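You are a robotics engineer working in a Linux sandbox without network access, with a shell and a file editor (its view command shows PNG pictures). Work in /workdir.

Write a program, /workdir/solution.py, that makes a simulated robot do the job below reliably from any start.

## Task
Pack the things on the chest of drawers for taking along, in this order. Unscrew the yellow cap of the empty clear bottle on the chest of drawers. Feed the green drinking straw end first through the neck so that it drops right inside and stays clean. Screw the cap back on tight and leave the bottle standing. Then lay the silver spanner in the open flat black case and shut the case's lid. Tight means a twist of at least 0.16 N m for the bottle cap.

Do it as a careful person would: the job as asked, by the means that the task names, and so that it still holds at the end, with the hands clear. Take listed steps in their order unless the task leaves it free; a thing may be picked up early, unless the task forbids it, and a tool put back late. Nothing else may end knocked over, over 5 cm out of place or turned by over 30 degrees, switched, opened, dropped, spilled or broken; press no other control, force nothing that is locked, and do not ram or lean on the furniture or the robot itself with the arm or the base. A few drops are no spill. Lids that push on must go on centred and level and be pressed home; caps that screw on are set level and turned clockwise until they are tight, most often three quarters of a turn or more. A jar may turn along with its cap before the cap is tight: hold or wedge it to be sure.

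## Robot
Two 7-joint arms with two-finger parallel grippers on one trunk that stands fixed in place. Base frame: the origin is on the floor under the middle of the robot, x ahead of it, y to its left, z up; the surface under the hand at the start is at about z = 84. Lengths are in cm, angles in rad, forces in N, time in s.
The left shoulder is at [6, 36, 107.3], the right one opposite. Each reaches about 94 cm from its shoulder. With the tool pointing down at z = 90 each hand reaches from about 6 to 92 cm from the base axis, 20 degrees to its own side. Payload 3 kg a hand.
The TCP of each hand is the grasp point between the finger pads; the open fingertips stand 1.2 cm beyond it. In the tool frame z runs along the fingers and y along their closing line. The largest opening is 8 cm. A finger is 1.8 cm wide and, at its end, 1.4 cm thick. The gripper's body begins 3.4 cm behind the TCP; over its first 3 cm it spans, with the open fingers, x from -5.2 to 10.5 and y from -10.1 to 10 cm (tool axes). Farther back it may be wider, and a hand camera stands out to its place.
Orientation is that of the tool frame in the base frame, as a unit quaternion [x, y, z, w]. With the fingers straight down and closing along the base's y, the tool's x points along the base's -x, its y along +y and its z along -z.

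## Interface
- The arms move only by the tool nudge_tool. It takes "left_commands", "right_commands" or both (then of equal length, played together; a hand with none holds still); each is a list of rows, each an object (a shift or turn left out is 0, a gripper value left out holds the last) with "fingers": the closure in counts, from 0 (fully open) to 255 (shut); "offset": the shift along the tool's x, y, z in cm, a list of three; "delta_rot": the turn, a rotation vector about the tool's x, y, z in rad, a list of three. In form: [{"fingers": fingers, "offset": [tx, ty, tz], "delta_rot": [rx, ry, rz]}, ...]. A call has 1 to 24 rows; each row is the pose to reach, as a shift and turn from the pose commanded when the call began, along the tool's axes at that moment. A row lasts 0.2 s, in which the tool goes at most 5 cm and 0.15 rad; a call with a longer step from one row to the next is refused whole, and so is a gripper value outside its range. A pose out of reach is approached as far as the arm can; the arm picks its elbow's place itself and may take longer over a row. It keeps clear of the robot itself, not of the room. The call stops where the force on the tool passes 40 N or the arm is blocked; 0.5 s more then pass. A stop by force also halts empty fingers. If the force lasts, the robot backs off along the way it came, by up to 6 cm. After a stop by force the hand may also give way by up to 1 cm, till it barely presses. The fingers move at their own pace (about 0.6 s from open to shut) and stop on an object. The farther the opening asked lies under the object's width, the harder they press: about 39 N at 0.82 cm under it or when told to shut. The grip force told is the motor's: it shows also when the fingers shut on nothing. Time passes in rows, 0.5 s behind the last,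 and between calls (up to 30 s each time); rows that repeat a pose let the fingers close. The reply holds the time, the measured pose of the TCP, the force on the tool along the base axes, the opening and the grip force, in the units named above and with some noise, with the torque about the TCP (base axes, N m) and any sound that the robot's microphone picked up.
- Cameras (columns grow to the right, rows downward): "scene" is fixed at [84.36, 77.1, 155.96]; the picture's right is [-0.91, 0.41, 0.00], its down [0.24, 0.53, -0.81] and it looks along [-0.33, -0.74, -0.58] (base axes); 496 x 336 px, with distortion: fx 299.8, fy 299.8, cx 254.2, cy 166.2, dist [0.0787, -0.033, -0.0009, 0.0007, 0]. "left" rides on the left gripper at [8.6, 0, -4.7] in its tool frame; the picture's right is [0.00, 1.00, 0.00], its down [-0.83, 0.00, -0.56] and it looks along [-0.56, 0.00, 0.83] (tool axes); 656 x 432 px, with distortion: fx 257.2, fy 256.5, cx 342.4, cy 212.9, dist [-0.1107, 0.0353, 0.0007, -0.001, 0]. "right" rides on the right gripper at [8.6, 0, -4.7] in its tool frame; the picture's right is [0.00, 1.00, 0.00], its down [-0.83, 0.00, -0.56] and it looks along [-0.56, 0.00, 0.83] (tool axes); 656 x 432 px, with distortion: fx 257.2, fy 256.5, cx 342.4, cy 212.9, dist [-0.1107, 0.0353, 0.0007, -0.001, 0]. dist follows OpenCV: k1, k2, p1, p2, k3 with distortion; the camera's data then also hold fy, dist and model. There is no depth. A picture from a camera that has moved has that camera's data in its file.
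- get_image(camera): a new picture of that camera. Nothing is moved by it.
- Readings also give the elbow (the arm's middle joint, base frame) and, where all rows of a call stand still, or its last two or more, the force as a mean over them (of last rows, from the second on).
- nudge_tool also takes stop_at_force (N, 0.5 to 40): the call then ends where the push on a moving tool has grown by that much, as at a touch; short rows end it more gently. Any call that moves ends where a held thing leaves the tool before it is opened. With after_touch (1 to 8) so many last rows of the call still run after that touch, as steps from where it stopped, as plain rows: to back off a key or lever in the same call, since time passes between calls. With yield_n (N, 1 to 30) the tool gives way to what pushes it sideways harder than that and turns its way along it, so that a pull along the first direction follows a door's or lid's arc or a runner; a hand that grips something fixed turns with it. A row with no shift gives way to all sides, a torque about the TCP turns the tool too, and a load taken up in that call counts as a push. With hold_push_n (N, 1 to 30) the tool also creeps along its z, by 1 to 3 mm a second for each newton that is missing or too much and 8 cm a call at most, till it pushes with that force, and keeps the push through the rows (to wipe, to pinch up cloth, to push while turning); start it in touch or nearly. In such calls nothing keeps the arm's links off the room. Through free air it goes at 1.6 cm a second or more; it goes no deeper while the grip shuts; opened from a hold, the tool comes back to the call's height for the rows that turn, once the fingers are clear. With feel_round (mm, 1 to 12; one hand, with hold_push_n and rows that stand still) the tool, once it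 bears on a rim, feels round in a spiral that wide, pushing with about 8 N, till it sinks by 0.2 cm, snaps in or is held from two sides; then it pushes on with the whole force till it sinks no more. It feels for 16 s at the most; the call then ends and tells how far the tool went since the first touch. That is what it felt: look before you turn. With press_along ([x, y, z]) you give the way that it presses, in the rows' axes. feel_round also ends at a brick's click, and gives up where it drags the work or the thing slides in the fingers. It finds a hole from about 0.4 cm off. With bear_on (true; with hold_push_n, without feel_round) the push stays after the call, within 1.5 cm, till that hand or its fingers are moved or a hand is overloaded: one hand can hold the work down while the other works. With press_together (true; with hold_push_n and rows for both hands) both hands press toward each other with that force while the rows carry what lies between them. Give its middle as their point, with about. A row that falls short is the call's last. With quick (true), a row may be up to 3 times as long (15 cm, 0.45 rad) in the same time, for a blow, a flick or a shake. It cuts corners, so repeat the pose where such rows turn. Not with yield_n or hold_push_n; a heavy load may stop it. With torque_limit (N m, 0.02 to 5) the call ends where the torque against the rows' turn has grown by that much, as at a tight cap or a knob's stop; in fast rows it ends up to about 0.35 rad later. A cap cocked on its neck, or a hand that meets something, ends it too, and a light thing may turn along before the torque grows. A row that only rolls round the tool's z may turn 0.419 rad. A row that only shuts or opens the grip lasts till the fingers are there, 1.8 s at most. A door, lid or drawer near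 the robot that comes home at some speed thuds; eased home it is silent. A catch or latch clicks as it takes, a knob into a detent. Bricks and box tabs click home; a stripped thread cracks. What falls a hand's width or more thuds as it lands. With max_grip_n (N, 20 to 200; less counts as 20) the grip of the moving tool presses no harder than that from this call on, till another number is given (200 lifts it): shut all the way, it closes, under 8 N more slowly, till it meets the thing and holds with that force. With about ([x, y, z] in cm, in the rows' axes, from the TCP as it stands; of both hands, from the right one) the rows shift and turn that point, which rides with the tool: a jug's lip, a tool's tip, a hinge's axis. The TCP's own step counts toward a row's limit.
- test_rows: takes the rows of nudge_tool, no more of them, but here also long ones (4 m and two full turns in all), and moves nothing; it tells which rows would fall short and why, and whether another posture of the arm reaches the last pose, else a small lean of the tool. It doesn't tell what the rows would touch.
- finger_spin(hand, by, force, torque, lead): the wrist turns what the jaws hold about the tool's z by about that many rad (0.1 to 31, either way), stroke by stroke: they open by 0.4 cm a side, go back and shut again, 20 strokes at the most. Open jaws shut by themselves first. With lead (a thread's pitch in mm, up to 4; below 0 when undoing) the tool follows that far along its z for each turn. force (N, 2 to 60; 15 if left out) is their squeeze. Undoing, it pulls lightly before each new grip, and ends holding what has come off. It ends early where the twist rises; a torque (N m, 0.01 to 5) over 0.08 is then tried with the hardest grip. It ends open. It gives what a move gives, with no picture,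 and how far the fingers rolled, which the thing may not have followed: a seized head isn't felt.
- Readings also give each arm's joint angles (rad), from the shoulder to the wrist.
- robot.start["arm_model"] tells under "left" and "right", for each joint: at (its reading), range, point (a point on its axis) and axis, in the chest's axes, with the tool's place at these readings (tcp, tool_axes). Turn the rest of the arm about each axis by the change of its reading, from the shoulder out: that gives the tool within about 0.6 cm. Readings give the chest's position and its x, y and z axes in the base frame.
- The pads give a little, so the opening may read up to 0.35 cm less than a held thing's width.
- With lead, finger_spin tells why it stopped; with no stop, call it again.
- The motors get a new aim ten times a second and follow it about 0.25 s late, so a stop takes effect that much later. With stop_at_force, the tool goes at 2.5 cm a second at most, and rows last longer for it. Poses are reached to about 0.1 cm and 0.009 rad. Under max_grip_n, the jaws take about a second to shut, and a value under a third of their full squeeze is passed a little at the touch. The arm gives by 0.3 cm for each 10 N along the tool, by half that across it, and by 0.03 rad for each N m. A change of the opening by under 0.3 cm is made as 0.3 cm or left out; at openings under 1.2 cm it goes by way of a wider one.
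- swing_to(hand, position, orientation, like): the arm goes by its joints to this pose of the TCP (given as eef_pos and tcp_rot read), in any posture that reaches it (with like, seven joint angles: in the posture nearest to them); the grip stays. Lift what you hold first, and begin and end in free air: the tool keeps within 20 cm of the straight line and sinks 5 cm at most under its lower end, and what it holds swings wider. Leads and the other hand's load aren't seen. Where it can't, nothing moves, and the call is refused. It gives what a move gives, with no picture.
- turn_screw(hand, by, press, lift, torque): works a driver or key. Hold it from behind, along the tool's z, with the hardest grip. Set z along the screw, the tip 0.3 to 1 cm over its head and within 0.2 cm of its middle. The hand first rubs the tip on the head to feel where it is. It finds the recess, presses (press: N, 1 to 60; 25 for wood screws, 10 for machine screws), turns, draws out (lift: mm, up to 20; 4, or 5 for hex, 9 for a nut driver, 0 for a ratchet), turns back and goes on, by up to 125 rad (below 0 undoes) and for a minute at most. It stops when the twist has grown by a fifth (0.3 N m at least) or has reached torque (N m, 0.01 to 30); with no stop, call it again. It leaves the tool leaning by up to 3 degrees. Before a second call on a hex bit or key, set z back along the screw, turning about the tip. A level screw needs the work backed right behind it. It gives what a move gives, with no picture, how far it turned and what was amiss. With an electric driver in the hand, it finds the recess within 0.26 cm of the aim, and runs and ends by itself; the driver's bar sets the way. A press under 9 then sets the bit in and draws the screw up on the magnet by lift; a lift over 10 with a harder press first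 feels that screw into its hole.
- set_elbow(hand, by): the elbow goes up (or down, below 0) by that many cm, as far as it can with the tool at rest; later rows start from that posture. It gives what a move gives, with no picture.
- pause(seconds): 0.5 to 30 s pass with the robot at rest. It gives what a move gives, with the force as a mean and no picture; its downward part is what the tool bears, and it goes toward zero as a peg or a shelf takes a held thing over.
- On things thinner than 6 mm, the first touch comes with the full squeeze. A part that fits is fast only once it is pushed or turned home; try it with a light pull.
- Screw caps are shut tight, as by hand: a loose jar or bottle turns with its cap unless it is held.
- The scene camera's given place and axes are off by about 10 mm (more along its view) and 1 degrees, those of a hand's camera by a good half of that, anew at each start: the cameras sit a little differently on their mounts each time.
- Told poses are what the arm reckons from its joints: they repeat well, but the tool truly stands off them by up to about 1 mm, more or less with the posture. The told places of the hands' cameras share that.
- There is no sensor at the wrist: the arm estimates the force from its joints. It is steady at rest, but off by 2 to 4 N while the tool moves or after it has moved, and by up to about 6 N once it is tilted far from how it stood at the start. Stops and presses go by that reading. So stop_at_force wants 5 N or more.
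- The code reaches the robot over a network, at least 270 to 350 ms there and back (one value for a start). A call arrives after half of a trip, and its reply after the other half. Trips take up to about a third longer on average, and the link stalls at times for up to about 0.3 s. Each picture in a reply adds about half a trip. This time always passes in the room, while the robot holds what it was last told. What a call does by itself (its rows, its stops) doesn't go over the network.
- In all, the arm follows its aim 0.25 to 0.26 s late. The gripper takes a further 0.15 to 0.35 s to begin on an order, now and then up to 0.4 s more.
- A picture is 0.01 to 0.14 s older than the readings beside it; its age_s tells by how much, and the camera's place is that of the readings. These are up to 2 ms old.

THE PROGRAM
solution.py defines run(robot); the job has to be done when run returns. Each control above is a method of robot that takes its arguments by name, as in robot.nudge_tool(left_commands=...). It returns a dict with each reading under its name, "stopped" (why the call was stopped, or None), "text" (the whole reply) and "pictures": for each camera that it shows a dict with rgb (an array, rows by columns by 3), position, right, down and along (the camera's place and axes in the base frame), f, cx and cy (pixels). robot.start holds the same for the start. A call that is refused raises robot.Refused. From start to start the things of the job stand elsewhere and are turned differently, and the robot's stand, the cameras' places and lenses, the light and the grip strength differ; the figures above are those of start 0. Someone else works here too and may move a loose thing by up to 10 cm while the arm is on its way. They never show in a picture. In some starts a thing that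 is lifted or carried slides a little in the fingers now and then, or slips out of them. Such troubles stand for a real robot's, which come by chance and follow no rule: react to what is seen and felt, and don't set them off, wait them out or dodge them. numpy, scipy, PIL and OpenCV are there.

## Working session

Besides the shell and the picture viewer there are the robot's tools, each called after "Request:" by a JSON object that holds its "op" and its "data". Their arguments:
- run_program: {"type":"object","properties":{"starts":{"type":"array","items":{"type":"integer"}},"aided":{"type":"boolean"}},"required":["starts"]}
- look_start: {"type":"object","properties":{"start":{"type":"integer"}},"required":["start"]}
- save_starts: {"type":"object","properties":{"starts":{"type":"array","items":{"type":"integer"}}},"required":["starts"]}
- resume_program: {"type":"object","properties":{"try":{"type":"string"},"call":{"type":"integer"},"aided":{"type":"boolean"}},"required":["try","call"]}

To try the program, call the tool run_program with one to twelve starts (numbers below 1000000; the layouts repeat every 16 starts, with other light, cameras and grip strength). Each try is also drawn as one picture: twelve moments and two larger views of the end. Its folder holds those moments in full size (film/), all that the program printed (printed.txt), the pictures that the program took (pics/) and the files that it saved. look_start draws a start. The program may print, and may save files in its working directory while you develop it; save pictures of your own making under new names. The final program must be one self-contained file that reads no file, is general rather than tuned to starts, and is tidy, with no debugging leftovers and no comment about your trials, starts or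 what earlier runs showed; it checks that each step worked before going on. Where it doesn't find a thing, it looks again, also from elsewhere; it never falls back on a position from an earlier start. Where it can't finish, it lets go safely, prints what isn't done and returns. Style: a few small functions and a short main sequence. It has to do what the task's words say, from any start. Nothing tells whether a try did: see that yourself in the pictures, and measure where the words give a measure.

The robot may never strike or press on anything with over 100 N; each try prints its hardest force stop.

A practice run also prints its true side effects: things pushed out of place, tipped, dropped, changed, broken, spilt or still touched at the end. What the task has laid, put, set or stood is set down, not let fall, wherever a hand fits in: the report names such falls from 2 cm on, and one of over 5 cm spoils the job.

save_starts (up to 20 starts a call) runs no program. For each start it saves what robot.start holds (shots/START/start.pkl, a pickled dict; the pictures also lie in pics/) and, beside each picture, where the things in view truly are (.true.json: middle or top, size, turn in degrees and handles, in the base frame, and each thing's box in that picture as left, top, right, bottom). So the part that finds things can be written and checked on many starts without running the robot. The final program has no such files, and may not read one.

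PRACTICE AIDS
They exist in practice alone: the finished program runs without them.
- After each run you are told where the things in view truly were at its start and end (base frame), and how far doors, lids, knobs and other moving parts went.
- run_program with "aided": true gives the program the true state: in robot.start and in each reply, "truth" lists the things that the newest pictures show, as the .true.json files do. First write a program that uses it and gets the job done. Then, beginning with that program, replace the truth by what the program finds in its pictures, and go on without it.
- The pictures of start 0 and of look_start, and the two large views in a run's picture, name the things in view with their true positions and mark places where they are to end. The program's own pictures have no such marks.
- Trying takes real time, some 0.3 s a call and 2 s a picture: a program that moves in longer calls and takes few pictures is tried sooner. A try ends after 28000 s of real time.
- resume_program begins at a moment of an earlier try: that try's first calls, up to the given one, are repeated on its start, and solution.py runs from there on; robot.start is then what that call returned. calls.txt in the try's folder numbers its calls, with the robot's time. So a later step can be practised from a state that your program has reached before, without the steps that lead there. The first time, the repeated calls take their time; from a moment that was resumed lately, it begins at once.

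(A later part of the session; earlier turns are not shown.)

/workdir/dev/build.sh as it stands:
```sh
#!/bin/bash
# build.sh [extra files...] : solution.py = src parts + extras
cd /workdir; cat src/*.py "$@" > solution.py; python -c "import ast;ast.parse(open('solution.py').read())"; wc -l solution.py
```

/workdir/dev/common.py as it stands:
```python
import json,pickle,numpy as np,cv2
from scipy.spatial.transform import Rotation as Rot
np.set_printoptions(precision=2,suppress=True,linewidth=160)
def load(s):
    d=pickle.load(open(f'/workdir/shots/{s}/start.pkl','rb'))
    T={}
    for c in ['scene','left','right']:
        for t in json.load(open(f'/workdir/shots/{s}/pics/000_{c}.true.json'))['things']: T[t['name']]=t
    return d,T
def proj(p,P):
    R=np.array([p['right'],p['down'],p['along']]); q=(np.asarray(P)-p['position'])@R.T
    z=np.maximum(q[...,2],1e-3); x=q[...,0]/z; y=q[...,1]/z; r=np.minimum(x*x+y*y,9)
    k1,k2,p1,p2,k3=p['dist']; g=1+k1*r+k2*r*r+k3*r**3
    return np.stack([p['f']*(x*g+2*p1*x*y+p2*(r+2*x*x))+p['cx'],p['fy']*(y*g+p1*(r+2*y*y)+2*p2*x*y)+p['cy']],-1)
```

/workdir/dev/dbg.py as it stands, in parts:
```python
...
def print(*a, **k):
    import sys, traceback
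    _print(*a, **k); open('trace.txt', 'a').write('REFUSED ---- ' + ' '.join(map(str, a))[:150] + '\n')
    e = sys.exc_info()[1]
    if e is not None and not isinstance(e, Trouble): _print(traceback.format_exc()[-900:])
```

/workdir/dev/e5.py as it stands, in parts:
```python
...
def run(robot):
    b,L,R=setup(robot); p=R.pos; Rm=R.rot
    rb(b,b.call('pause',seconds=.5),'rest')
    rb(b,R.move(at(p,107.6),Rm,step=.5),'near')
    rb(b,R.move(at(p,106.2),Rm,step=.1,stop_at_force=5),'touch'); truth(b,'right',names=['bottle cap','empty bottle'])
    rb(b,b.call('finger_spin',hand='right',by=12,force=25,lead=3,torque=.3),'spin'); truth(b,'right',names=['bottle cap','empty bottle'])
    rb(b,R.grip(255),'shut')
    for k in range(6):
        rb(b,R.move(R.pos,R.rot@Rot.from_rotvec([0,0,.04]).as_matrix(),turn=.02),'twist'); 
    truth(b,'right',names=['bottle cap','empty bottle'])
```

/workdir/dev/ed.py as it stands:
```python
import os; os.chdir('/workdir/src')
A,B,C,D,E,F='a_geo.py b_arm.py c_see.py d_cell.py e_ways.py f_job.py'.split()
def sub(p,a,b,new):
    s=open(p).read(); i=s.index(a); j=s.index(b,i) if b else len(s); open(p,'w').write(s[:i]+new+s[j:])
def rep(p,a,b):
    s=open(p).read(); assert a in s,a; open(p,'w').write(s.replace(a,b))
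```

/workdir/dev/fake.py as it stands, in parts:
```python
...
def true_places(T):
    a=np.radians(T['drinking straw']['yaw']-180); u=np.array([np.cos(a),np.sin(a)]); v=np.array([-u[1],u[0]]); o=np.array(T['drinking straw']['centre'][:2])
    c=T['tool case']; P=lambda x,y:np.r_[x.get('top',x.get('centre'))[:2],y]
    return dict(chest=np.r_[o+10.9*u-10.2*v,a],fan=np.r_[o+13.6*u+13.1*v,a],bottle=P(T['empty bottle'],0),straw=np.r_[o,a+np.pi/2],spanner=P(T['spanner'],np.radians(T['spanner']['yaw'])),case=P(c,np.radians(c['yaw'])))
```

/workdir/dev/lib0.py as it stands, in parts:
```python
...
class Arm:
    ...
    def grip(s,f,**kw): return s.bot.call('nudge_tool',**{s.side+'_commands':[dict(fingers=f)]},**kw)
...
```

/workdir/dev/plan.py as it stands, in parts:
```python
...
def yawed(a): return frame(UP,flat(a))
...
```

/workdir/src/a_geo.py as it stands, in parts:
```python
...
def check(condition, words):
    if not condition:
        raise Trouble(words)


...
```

```bash
cd /workdir; cat src/f_job.py
```

```text
# ---------------------------------------------------------------- moving things about

def free_room(cell, spots, *skip):
    """How far spots on the top are from its edge and from the things on it."""
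    column = spots[..., None, :] * [1, 1, 0] + np.outer(TOP + np.array([1, 11, 21]), UP)
    things = cell.things('chest', *skip) + lid_solids(cell.places['case'], 0.)
    return np.minimum(gap(column, 0, things), 20 - cell.overhang(spots, 20))


def put_down(cell, arm):
    """Lay what a hand holds on a free part of the top."""
    name, spots = arm.holds, cell.anywhere(4, HEADINGS[::3])
    along = np.insert(placed(grid(np.linspace(-.5, .5, 7) * RODS[name][0], [0]), spots), 2, 0, axis=-1)
    room = np.minimum(free_room(cell, along).min(1), 8)
    spots, costs = spots[room > 3], (.1 * norm(at(arm.pos, 0) - spots * [1, 1, 0]) - room)[room > 3]
    paths = np.array([raised(stand(spot) @ arm.grasp, 12, 1.5) for spot in spots])
    choice = arm.plan(paths, costs, cell.solids(arm), 3.3)
    check(choice, f'there is no room to put the {name} down')
    arm.travel(choice.postures[0])
    arm.opening, arm.retreat = arm.width + 2, [paths[choice.index, 0]]
    arm.move(paths[choice.index, 1])
    arm.touch(1.7)
    cell.places[name] = spots[choice.index]
    arm.let_go()


def free_track(cell, spot):
    """The shifts that take the bottle round the tall things, and if it can be the flat ones, to a spot; or None."""
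    start = at(cell.places['bottle'], 0)
    bends = np.vstack([(start + spot) / 2, cell.anywhere(3)])
    points = np.concatenate([np.linspace(start, bends, 12), np.linspace(bends, spot, 12)])
    room = free_room(cell, points, 'bottle', 'straw', 'spanner')
    costs = norm(bends - start) + norm(spot - bends) + 2 * np.maximum(6 - free_room(cell, points, 'bottle'), 0).sum(0)
    costs[room.min(0) < min(4.5, room[0, 0] - .3, room[-1, 0] - .3)] = np.inf
    return [0 * start, bends[costs.argmin()] - start, spot - start] if np.isfinite(costs.min()) else None


def carry_bottle(cell, spot):
    """Stand the bottle at a spot; False if no hand has a way there."""
    track = free_track(cell, spot)
    arm = track and free_arm(cell, carry_ways(track))
    if not arm:
        return False
    grasp, *path, _ = approach(cell, arm, carry_ways(track))
    start, back = cell.places['bottle'], (arm.retreat[-1] - grasp)[:3, 3]
    arm.move(grasp)
    check(2.2 < arm.grip(255, 25) < 3.6, 'the hand has missed the bottle')
    arm.holds = 'bottle'
    cell.homes.setdefault('bottle', start)
    try:
        arm.move(*path, step=1.5)
    finally:
        cell.places['bottle'] = at(start + arm.pos - grasp[:3, 3], 0)
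        arm.retreat = [shifted(arm.pose, back)]
        if arm.gripping:
            arm.touch(2.1)
    arm.let_go()
    cell.look_again(arm, 'bottle')
    return True


def workable(cell, spot):
    """Whether both hands could do the rest of their work with the bottle standing here."""
    needs = [(cell.right, cap_ways()), (cell.left, hold_ways())]
    if not cell.fed:
        needs += [(cell.left, feed_ways()), (cell.left, straw_ways())][:1 if cell.left.holds == 'straw' else 2]
    with cell.supposing('bottle', spot):
        return gap(at(spot, CAP + 8)[None], 13.5, cell.things('bottle')) > 0 and all(
            (choice := choose(cell, arm, options, alone=True)) and choice.room > 1 for arm, options in needs)


def make_workable(cell):
    """Stand the bottle elsewhere if the hands cannot work on it where it is."""
    bottle = cell.places['bottle']
    if cell.work_spot is not None and norm(bottle - cell.work_spot) < 1.5:
        return
    if not (workable(cell, bottle) or workable(cell, bottle)):
        if cell.left.holds == 'straw':
            put_down(cell, cell.left)
        elif cell.left.holds:
            cell.left.let_go()
        spots = cell.anywhere(2)
        room = free_room(cell, spots, 'bottle')
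        stretch = np.maximum(norm(spots - at(cell.right.shoulder, 0)) - 68, 0)
        costs = stretch - 1.5 * np.minimum(room, 10) + .15 * norm(spots - bottle) + RNG.uniform(0, 2, len(spots))
        for spot in [spots[i] for i in np.argsort(costs) if room[i] > 5.5][:40]:
            if workable(cell, spot) and carry_bottle(cell, spot):
                break
    cell.work_spot = cell.places['bottle']


def put_bottle_back(cell):
    home = cell.homes.get('bottle')
    if home is not None and norm(cell.places['bottle'] - home) > 3.5:
        spots = home + np.insert(np.vstack([(0, 0), ring(1.5, 8), ring(3, 8)]), 2, 0, axis=1)
        spots = spots[np.argsort(.2 * norm(spots - home) - np.minimum(free_room(cell, spots, 'bottle'), 4.5))]
        check(any(carry_bottle(cell, spot) for spot in spots[:5]), 'the bottle cannot be put back')


# ---------------------------------------------------------------- the cap

def hold_bottle(cell):
    """Hold the bottle from the side with the left hand; gives the hand's heading."""
    left = cell.left
    if left.holds == 'bottle':
        return bearing(left.pose[:3, 2])
    make_workable(cell)
    if not cell.right.holds or not choose(cell, left, hold_ways()):
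        cell.right.park()
    left.move(*approach(cell, left, hold_ways()))
    check(5 < left.grip(255, 20) < 6.6, 'the left hand has missed the bottle')
    left.holds, across = 'bottle', left.pose[:3, 1]
    cell.places['bottle'] = at(cell.places['bottle'] + across * (at(left.pos - cell.places['bottle'], 0) @ across), 0)
    return bearing(left.pose[:3, 2])


def spin(cell, by, force, **options):
    """Turn the cap until the wrist stops by itself; gives the reason and the angle."""
    rolled = 0
    for more in (0, 15, 30):
        reply = cell.call('finger_spin', hand='right', by=by, force=force + more, lead=3 * int(np.sign(by)), **options)
        rolled += abs(reply['fingers rolled'])
        if reply['stopped']:
            break
    return str(reply['stopped']), rolled


def take_cap(right):
    right.take('cap', np.array([[0, 0, .6, 1.7]]), loose_cap_ways().paths[0, -1])
    right.lift(4.5)


def twist_off(cell):
    cell.lost.add('cap')
    stopped, _ = spin(cell, -12, 30)
    check('come off' in stopped and 2.6 < cell.right.width < 3.4, f'the cap has not come off ({stopped})')
    cell.capped = False
    cell.lost.remove('cap')
    take_cap(cell.right)


def look_at_bottle(cell):
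    return [cell.right.look(at(cell.places['bottle'], CAP - 8), side, .6) for side in (-.8, 0, .8)]


def find_cap(cell):
    """A cap that has left the hand is either on the neck or on the top."""
    views, top = look_at_bottle(cell), at(cell.places['bottle'], CAP + .3)[None]
    cell.capped = np.median([view.sample(view.cue('yellow'), top) for view in views]) > .5
    cell.places.pop('cap', None)
    if cell.capped:
        cell.lost.remove('cap')
    else:
        cell.search(cell.right, 'cap', views)


def pick_cap(cell):
    cell.left.park()
    cell.right.move(*approach(cell, cell.right, loose_cap_ways()))
    check(2.6 < cell.right.grip(255, 25) < 3.4, 'the hand has missed the cap')
    del cell.places['cap']
    take_cap(cell.right)


def unscrew_cap(cell):
    if cell.capped:
        above, = approach(cell, cell.right, cap_ways(hold_bottle(cell)))
        cell.right.move(shifted(above, (CAP_GRIP - above[2, 3]) * UP))
        twist_off(cell)


def screw_cap_on(cell):
    right = cell.right
    if cell.tight:
        return
    if cell.capped:
        unscrew_cap(cell)
    elif not right.holds:
        pick_cap(cell)
    right.move(*approach(cell, right, cap_ways(hold_bottle(cell))))
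    check(right.touch(2.5), 'the cap has not met the neck')
    if right.pos[2] > CAP_GRIP + .9:
        cell.call('nudge_tool', right_commands=[{}] * 2, hold_push_n=6, feel_round=5)
    stopped, rolled = spin(cell, 12, 25, torque=.4)
    right.holds, right.load, cell.capped = None, NOTHING, True
    cell.tight = 'torque' in stopped and rolled > 3 and right.pos[2] < CAP_GRIP + .4
    if not cell.tight:
        twist_off(cell)
        raise Trouble(f'the cap has not run home ({stopped})')
    right.let_go()
    cell.left.let_go()
    cell.look_again(right, 'bottle', [right.picture(), cell.left.picture()])


# ---------------------------------------------------------------- the straw

def take_rod(cell, arm, name, length, radius):
    """Note that the hand holds a long thing, with balls along it from its near end to its far end, and lift it."""
    grasp = np.linalg.inv(stand(cell.places[name])) @ arm.pose
    ends = sorted([np.linalg.solve(grasp, [x, 0, TOP + .35, 1])[:3] for x in (length / 2, -length / 2)], key=norm)
    arm.take(name, np.insert(np.linspace(*ends, 12), 3, radius, axis=1), grasp)
    arm.lift(8, step=1.5)


def pick_straw(cell):
    """The straw bears no more than a slight pinch, and the jaws stop that exactly only if they have just been shut."""
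    left = cell.left
    left.grip(255)
    left.move(*approach(cell, left, straw_ways()))
    left.grip(closure_for(.6))
    check(left.gripping, 'the fingers have missed the straw')
    take_rod(cell, left, 'straw', STRAW_LENGTH, .5)


def sight_straw(arm, views, tip, direction):
    """The tip and direction, in the tool's frame, of a straw that two views show near the expected line."""
    rot, pos = arm.pose[:3, :3], arm.pos
    eyes, bundles = [(view.eye - pos) @ rot for view in views], [view.rays('green') @ rot for view in views]
    for tolerance in (5, 1.5, .7):
        normals = []
        for eye, rays in zip(eyes, bundles):
            across = np.cross(rays, direction)
            along = (np.cross(tip - eye, rays) * across).sum(1) / norm(across) ** 2
            near = (np.abs(unit(across) @ (eye - tip)) < tolerance) & (along > -STRAW_LENGTH) & (along < 4 + tolerance)
            check(near.sum() > 40, 'the straw is not to be seen in the hand')
            normals.append(np.linalg.svd(rays[near], full_matrices=False)[2][2])
        line = unit(np.cross(*normals))
        tip = tip + np.percentile(along[near], 99.5) * direction
        direction = line * np.sign(line @ direction)
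        tip = np.linalg.solve([*normals, direction], [*np.sum(np.multiply(normals, eyes), 1), direction @ tip])
    return tip, direction


def watch_neck(cell):
    """Set the right camera beside the neck, across the left hand's way; gives the headings that it can guide."""
    left, neck = cell.left, at(cell.places['bottle'], NECK + 3)
    plans = [choose(cell, left, options, alone=True) for options in (feed_ways(), straw_ways())]
    check(plans[0], 'the left hand cannot bring the straw over the bottle')
    avoid = [part for plan in plans if plan for q in plan.postures for part in left.solids(q)]
    sides = HEADINGS[plans[0].index] - bearing(cell.right.shoulder - neck) + np.array([1, -1]) * np.pi / 2
    view = cell.right.look(neck, sides, .5, 0, 30, [*avoid, solid(neck + 10 * UP, (0, 0, 18), 8)])
    return HEADINGS[np.abs(np.cos(HEADINGS - bearing(neck - view.eye))) < .6]


def straw_is_in(cell, views):
    """Whether a straw shows within the bottle's body, and none over its neck."""
    axis = at(cell.places['bottle'], 0)
    inside = axis + grid(*[np.linspace(-2.6, 2.6, 21)] * 2, TOP + np.array([4, 7, 10, 13, 16])).reshape(-1, 5, 3)
    over = axis + grid(*[np.linspace(-1, 1, 9)] * 2, [NECK + 2.5])
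    return (max(np.median(view.sample(view.cue('greenish'), inside).max(0)) for view in views) > .5
            and min(view.sample(view.cue('green'), over).max() for view in views) < .5)


def find_straw(cell, views=()):
    """A straw that has left the hand is either in the bottle or on the top."""
    if not (views and straw_is_in(cell, views)):
        views = look_at_bottle(cell)
        cell.search(cell.right, 'bottle', views)
    cell.fed = straw_is_in(cell, views)
    if cell.fed:
        del cell.places['straw']
        cell.lost.remove('straw')
    else:
        cell.search(cell.right, 'straw', views)


def feed_straw(cell):
    left, right = cell.arms
    if cell.fed:
        return
    make_workable(cell)
    headings = watch_neck(cell)
    if left.holds == 'bottle':
        left.let_go()
        cell.look_again(left, 'bottle', [left.picture(), right.picture()])
    if not left.holds:
        pick_straw(cell)
    tip, direction = left.load[-1, :3], unit(left.load[-1, :3] - left.load[0, :3])
    choice = choose(cell, left, feed_ways(tip, direction, headings))
    check(choice, 'the left hand cannot bring the straw over the bottle')
    left.travel(choice.postures[0])
    for height in (NECK + 1.2, NECK - 2.5):
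        views = [left.picture(), right.picture()]
        tip, direction = sight_straw(left, views, tip, direction)
        cell.look_again(right, 'bottle', views[1:])
        left.move(stand(cell.places['bottle']) @ feed_pose(tip, direction, headings[choice.index], height), step=1)
        left.retreat = [shifted(left.pose, (NECK + 4.5 - height) * UP)]
    left.lift(STRAW_DROP + 2 * abs(direction[2]) - left.pos[2], step=1)
    left.opening, left.retreat = 3.3, [shifted(left.pose, 3 * UP), shifted(left.pose, 5 * UP - 8 * left.pose[:3, 2])]
    cell.lost.add('straw')
    left.let_go()
    find_straw(cell, [left.picture(), right.picture()])
    check(cell.fed, 'the straw is not in the bottle')


# ---------------------------------------------------------------- the spanner and the case

def pick_spanner(cell):
    for lean in (0, -.3, .3, -.6, .6):
        if arm := free_arm(cell, spanner_ways(lean), lay_ways(lean, 0)):
            break
    path = approach(cell, arm, spanner_ways(lean))
    arm.move(*path)
    check(.6 < arm.grip(255) < 1.6, 'the hand has missed the spanner')
    take_rod(cell, arm, 'spanner', SPANNER_LENGTH - 1.5, 1.1)
    return arm


def spanner_is_in(cell):
    ends = placed(grid((-6.5, 6.5), [0]), cell.places['spanner']) - cell.places['case'][:2]
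    return (np.abs(ends @ yawed(cell.places['case'][2])[:2, :2]) < CASE).all()


def lay_spanner(cell):
    arm = next((arm for arm in cell.arms if arm.holds == 'spanner'), None)
    if arm or not spanner_is_in(cell):
        arm = arm or pick_spanner(cell)
        middle, axis = arm.load[:, :3].mean(0), unit(arm.load[-1, :3] - arm.load[0, :3])
        arm.move(*approach(cell, arm, lay_ways(-np.arctan(axis[2] / axis[0]), middle[0])))
        check(arm.touch(2.6) and arm.gripping, 'the spanner has not met the floor of the case')
        cell.places['spanner'] = at(arm.pos + arm.pose[:3, :3] @ middle, bearing(arm.pose[:3, :3] @ axis))
        arm.lift(.2)
        arm.let_go()
        cell.look_again(arm, 'spanner')
        check(spanner_is_in(cell), 'the spanner is not in the case')
    del cell.places['spanner']


def moved_back(case, distance):
    return case + distance * yawed(case[2])[:, 1]


def slide_case(cell, distance):
    """Draw the open case forward from inside (distance below 0), or push the shut case back from outside."""
    options = slide_ways(-2.5, distance - 5.2) if distance < 0 else slide_ways(-10.5, distance - 7.3)
    arm = free_arm(cell, options)
    *path, up = approach(cell, arm, options)
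    arm.move(*path, step=1)
    cell.places['case'] = moved_back(cell.places['case'], distance)
    arm.retreat = [up, shifted(up, 7 * UP)]
    arm.withdraw()
    cell.look_again(arm, 'case')


def room_needed(cell):
    """How far the case has to come forward for fingers to get behind its lid."""
    options, case = lid_ways(cell.lid), cell.places['case']
    bottle = at(cell.places['bottle'], TOP + 2)[None]
    for distance in (0, 3, 4.5, 6, 7.5, 9):
        place = moved_back(case, -distance)
        with cell.supposing('case', place):
            choices = [choose(cell, arm, options, alone=True) for arm in cell.arms]
        if distance and gap(bottle, 3.5, tray_solids(place)) < 0:
            break
        if any(choice and choice.room > min(distance, 1.2) for choice in choices):
            return distance
    raise Trouble('the fingers cannot get behind the lid')


def look_at_lid(cell, arm):
    """Find out how far the lid is open, and where the case is now."""
    views = [arm.look(at(cell.places['case'], RIM), side, .8) for side in (-.8, 0, .8)]
    step = KINDS['case'].step
    places = cell.places['case'] + step * RNG.normal(size=(300, 3)) * 2
    fits = {lid: refine(partial(case_score, views, lid), places, step) for lid in (LID_DOWN, .7, 1.4, LID_OPEN)}
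    cell.lid = max(fits, key=lambda lid: fits[lid][1])
    cell.places['case'] = fits[cell.lid][0]
    cell.lost.discard('lid')


def lower_lid(cell):
    if cell.lid == LID_DOWN:
        return
    cell.homes.setdefault('case', cell.places['case'])
    if distance := room_needed(cell):
        slide_case(cell, -distance)
    options = lid_ways(cell.lid)
    arm = free_arm(cell, options)
    path = approach(cell, arm, options)
    arm.move(*path[:3], step=1)
    cell.sounds = ''
    cell.lost.add('lid')
    try:
        arm.move(*path[3:], step=1)
    finally:
        arm.retreat = [shifted(arm.pose, 7 * unit(UP - arm.pose[:3, 2]))]
    cell.lid = LID_DOWN
    arm.withdraw()
    look_at_lid(cell, arm)
    check(cell.lid == LID_DOWN, 'the lid is still open')


def latch_lid(cell):
    arm = free_arm(cell, press_ways())
    approach(cell, arm, press_ways())
    arm.lift(-2.5)
    for force in (8, 16, 25, 33):
        check(arm.touch(2.5, force), 'the lid is not under the fingers')
        if 'click' in cell.sounds:
            break
        arm.lift(.7)
    check('click' in cell.sounds, 'the lid has not clicked shut')
    arm.withdraw()


def put_case_back(cell):
    case = cell.places['case']
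    distance = (cell.homes['case'] - case) @ yawed(case[2])[:, 1]
    if distance > 2.5:
        slide_case(cell, distance - .7)


# ---------------------------------------------------------------- the job

def clear_hands(cell):
    """Draw the hands back after a trouble, and note what has slipped out of them."""
    for arm in (cell.right, cell.left):
        if arm.holds and not arm.gripping:
            cell.lost.add(arm.holds)
        if arm.holds in RODS and arm.gripping:
            arm.withdraw()
        elif arm.holds or arm.retreat:
            arm.let_go()


def recover(cell):
    clear_hands(cell)
    cell.work_spot = None
    finders = {'straw': find_straw, 'cap': find_cap, 'lid': partial(look_at_lid, arm=cell.right)}
    for name in sorted(cell.lost):
        if name in finders:
            finders[name](cell)
        else:
            cell.search(cell.right, name)


def give_up(cell):
    for arm in cell.arms:
        if arm.holds:
            put_down(cell, arm)


def attempt(cell, step, between=recover):
    """Do a step, beginning it anew after each trouble; tells whether it was done."""
    for again in range(8):
        try:
            if again:
                between(cell)
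            step(cell)
            return True
        except Exception as trouble:
            print(f'{step.__name__}: {trouble}')
    return False


def run(robot):
    cell = Cell(robot)
    steps = [survey, unscrew_cap, feed_straw, screw_cap_on, put_bottle_back, lay_spanner, lower_lid, latch_lid, put_case_back]
    while steps and attempt(cell, steps[0]):
        del steps[0]
    if steps:
        attempt(cell, clear_hands, clear_hands)
        attempt(cell, give_up, clear_hands)
    print('Not done: ' + ', '.join(step.__name__ for step in steps) if steps else 'Done.')
```

```bash
cd /workdir; ls runs | tail -40; cat dev/fake.py; cat dev/logs.py; cat dev/err.py
```

```text
021_start40
021_start41
021_start42
021_start43
021_start48
022_start37
023_start21
023_start27
023_start36
023_start37
023_start38
023_start42
023_start43
023_start48
024_start36
024_start42
024_start43
024_start48
025_start37
026_start38
026_start43
026_start48
027_start38
027_start43
027_start48
028_start36
028_start38
028_start43
028_start48
029_start27
029_start30
029_start36
029_start38
029_start43
029_start48
030_start34
030_start36
030_start37
030_start43
030_start48
"""Kinematic stand-in for the robot, for checking the planner offline."""
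import sys; sys.path.insert(0,'/workdir/dev')
from common import load
import numpy as np
from scipy.spatial.transform import Rotation as Rot
class Fake:
    class Refused(Exception): pass
    def __init__(s,n,Chain):
        s.start,s.T=load(n); s.ch={k:Chain(s.start['arm_model'][k],np.array(s.start['chest position'])) for k in('left','right')}
        s.q={k:np.array(s.start[k+'_joint angles']) for k in s.ch}; s.w={k:8. for k in s.ch}; s.t=0; s.swings=0; s.hook=None
    def reply(s,**kw):
        r=dict(t=round(s.t,1),stopped=None,text='',pictures=s.start['pictures'])
        for k in s.ch:
            M=s.ch[k].forward(s.q[k])[0]; p,R=M[:3,3],M[:3,:3]
            r.update({k+'_eef_pos':p.round(2).tolist(),k+'_tcp_rot':Rot.from_matrix(R).as_quat().tolist(),k+'_joint angles':s.q[k].tolist(),k+'_width':s.w[k],k+'_grip_force':0,k+'_wrist_force':[0,0,0]})
        r.update(kw); return r
    def get_image(s,camera): s.t+=.5; return s.reply()
    def swing_to(s,hand,position,orientation,like): s.q[hand]=np.array(like); s.t+=2.2; s.swings+=1; return s.reply()
    def nudge_tool(s,left_commands=None,right_commands=None,**kw):
        k='left' if left_commands else 'right'; rows=left_commands or right_commands; M=s.ch[k].forward(s.q[k])[0]; p,R=M[:3,3],M[:3,:3]
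        for row in rows:
            D=np.eye(4); D[:3,3]=row.get('offset',[0,0,0]); D[:3,:3]=Rot.from_rotvec(row.get('delta_rot',[0,0,0])).as_matrix(); q,ok=s.ch[k].inverse(M@D,s.q[k][None],10,.02)
            if not ok[0]: print('      (row short)',k,p.round())
            s.q[k]=q[0]; s.t+=.2
            if 'fingers' in row: s.w[k]=8*(1-row['fingers']/255)
        s.t+=.8; return s.reply()

def true_places(T):
    a=np.radians(T['drinking straw']['yaw']-180); u=np.array([np.cos(a),np.sin(a)]); v=np.array([-u[1],u[0]]); o=np.array(T['drinking straw']['centre'][:2])
    c=T['tool case']; P=lambda x,y:np.r_[x.get('top',x.get('centre'))[:2],y]
    return dict(chest=np.r_[o+10.9*u-10.2*v,a],fan=np.r_[o+13.6*u+13.1*v,a],bottle=P(T['empty bottle'],0),straw=np.r_[o,a+np.pi/2],spanner=P(T['spanner'],np.radians(T['spanner']['yaw'])),case=P(c,np.radians(c['yaw'])))
import pickle,glob,sys
sys.path.insert(0,'/workdir/dev')
exec(''.join(open(f).read() for f in sorted(glob.glob('/workdir/src/*.py'))))
np.set_printoptions(precision=2,suppress=True,linewidth=200)
def readlog(run):
    out=[]; f=open(glob.glob(f'/workdir/runs/{run}/log.pkls')[0],'rb')
    while True:
        try: out.append(pickle.load(f))
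        except EOFError: return out
def mkviews(log,mounts=None,chest=None):
    if mounts is None:
        mounts={l['cam']:l['mount'] for l in log}
    V=[View(l['pic'],mounts[l['cam']],l['balls']) for l in log]
    chest=log[-1]['places']['chest'] if chest is None else chest
    for v in V: v.learn_wood(chest)
    return V
def sheet(ims,cols=3,w=656,gamma=.75,name='/workdir/dev/s.png'):
    h=w*ims[0].shape[0]//ims[0].shape[1]
    ims=[cv2.resize(i,(w,h),interpolation=cv2.INTER_AREA if w<i.shape[1] else cv2.INTER_CUBIC) for i in ims]
    while len(ims)%cols: ims.append(np.zeros_like(ims[0]))
    im=np.vstack([np.hstack(ims[i:i+cols]) for i in range(0,len(ims),cols)])
    cv2.imwrite(name,(255*(im/255)**gamma).astype(np.uint8))
def label(im,t):
    im=np.ascontiguousarray(im); cv2.putText(im,t,(5,22),0,.7,(0,255,255),2); return im
if __name__=='__main__':
    log=readlog(sys.argv[1]); idx=eval(sys.argv[2]) if len(sys.argv)>2 else range(len(log))
    sheet([label(log[i]['pic']['rgb'][:,:,::-1],f"{i} {log[i]['cam'][0]} {log[i]['tag']}") for i in idx],int(sys.argv[3]) if len(sys.argv)>3 else 3,int(sys.argv[4]) if len(sys.argv)>4 else 600)
from t_det import truth_place,err
from logs import *
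log=readlog(sys.argv[1]); idx=eval(sys.argv[2]) if len(sys.argv)>2 else range(15,len(log))
for i in idx:
    l=log[i]; nxt=log[min(i+1,len(log)-1)]; out=f"{i} t{l['read']['t']:.0f} {l['cam'][0]} {l['tag'][:30]:30}"
    for n in('bottle','straw','spanner','case'):
        if n in nxt['places']:
            try: out+=f" {n[:3]} {truth_place(l['truth'],n)[:2].round(1)} e{norm(err(n,nxt['places'][n],l['truth'])[:2]):.1f}"
            except Exception: pass
    print(out)
```

View /workdir/start0/pics/000_scene.png

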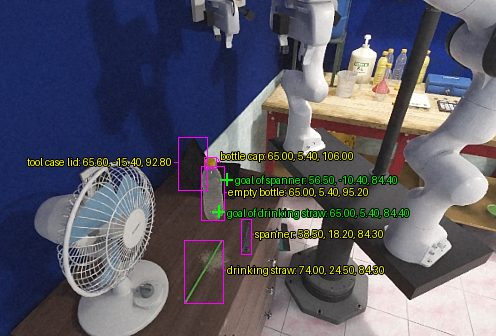

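```bash
cd /workdir/dev; python - <<'E'
from ed import *
rep(F,"left.grip(255, 20) < 6.6","left.grip(255, 30) < 6.6")
rep(F,"check(5 < left.grip","check(4.8 < left.grip")
rep(F,"torque=.4)","torque=.3)")
E
./build.sh dev/dbg.py
python - <<'E'
from logs import *
from fake import *
for n in range(16):
    s,T=load(n); P=true_places(T); ch=P['chest']; R=yawed(ch[2])[:2,:2]
    loc=lambda p:((p[:2]-ch[:2])@R).round(1)
    print(n,'chest',ch[:2].round(),np.degrees(ch[2]).round()%360,'| local: bottle',loc(P['bottle']),'span',loc(P['spanner']),(np.degrees(P['spanner'][2]-ch[2])%180).round(),'case',loc(P['case']),(np.degrees(P['case'][2]-ch[2])%360).round(),'L',loc(np.array([6,36])),'R',loc(np.array([6,-36])))
E
```

```text
1511 solution.py
0 chest [74. 10.] 315.0 | local: bottle [-3.8 -9.7] span [-17.4  -5.2] 107.0 case [  1.4 -26.9] 286.0 L [-67.1 -29.8] R [-16.2 -80.7]
1 chest [78.  6.] 315.0 | local: bottle [13.4 -6.1] span [-18.  -33.4] 105.0 case [  2.3 -30.3] 5.0 L [-72.1 -29.8] R [-21.2 -80.7]
2 chest [82.  3.] 315.0 | local: bottle [  3.2 -12.9] span [-15.1 -20.1] 172.0 case [  5.4 -32. ] 192.0 L [-77.1 -29.8] R [-26.2 -80.7]
3 chest [78.  6.] 315.0 | local: bottle [-17.8 -10.2] span [-16.7 -31.1] 104.0 case [  3.9 -18.4] 81.0 L [-72.1 -29.8] R [-21.2 -80.7]
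4 chest [78.  6.] 315.0 | local: bottle [-4.  -8.4] span [-10.3 -22.1] 86.0 case [  6.1 -24. ] 350.0 L [-72.1 -29.8] R [-21.2 -80.7]
5 chest [74. 10.] 315.0 | local: bottle [ 3.9 -9.4] span [-10.1 -17.6] 112.0 case [  9.7 -30.2] 61.0 L [-67.1 -29.8] R [-16.2 -80.7]
6 chest [78.  6.] 315.0 | local: bottle [-17.5  -3. ] span [-12.8 -19.6] 110.0 case [  9.  -27.7] 118.0 L [-72.1 -29.8] R [-21.2 -80.7]
7 chest [46. 60.] 0.0 | local: bottle [16.6 -1.4] span [-12.7 -20.7] 118.0 case [  9.5 -25.1] 278.0 L [-39.9 -23.5] R [-39.9 -95.5]
8 chest [78.  6.] 315.0 | local: bottle [11.8 -1.8] span [-14.  -15.7] 138.0 case [  7.  -24.5] 21.0 L [-72.1 -29.8] R [-21.2 -80.7]
9 chest [78.  6.] 315.0 | local: bottle [ 2.5 -8.3] span [ -4.  -26.1] 96.0 case [  8.8 -24.5] 265.0 L [-72.1 -29.8] R [-21.2 -80.7]
10 chest [82.  3.] 315.0 | local: bottle [-16.4  -9. ] span [-0.4 -8.4] 10.0 case [  6.8 -23.7] 319.0 L [-77.1 -29.8] R [-26.2 -80.7]
11 chest [78.  6.] 315.0 | local: bottle [-13.   -8.1] span [-13.9 -31.5] 106.0 case [  9.5 -18.3] 136.0 L [-72.1 -29.8] R [-21.2 -80.7]
12 chest [82.  3.] 315.0 | local: bottle [-2.8 -8.8] span [-12.3 -24.7] 59.0 case [  1.1 -23.5] 270.0 L [-77.1 -29.8] R [-26.2 -80.7]
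13 chest [82.  3.] 315.0 | local: bottle [ 7.1 -6.6] span [ -6.9 -16.1] 151.0 case [  6.9 -32.8] 200.0 L [-77.1 -29.8] R [-26.2 -80.7]
14 chest [78. 13.] 315.0 | local: bottle [3.  1.2] span [-15.1 -10.7] 137.0 case [  5.6 -18.6] 211.0 L [-67.1 -34.8] R [-16.2 -85.8]
15 chest [74. 10.] 315.0 | local: bottle [-3.1 -2.7] span [-18.4 -25.3] 121.0 case [  5.2 -29.8] 167.0 L [-67.1 -29.8] R [-16.2 -80.7]
```

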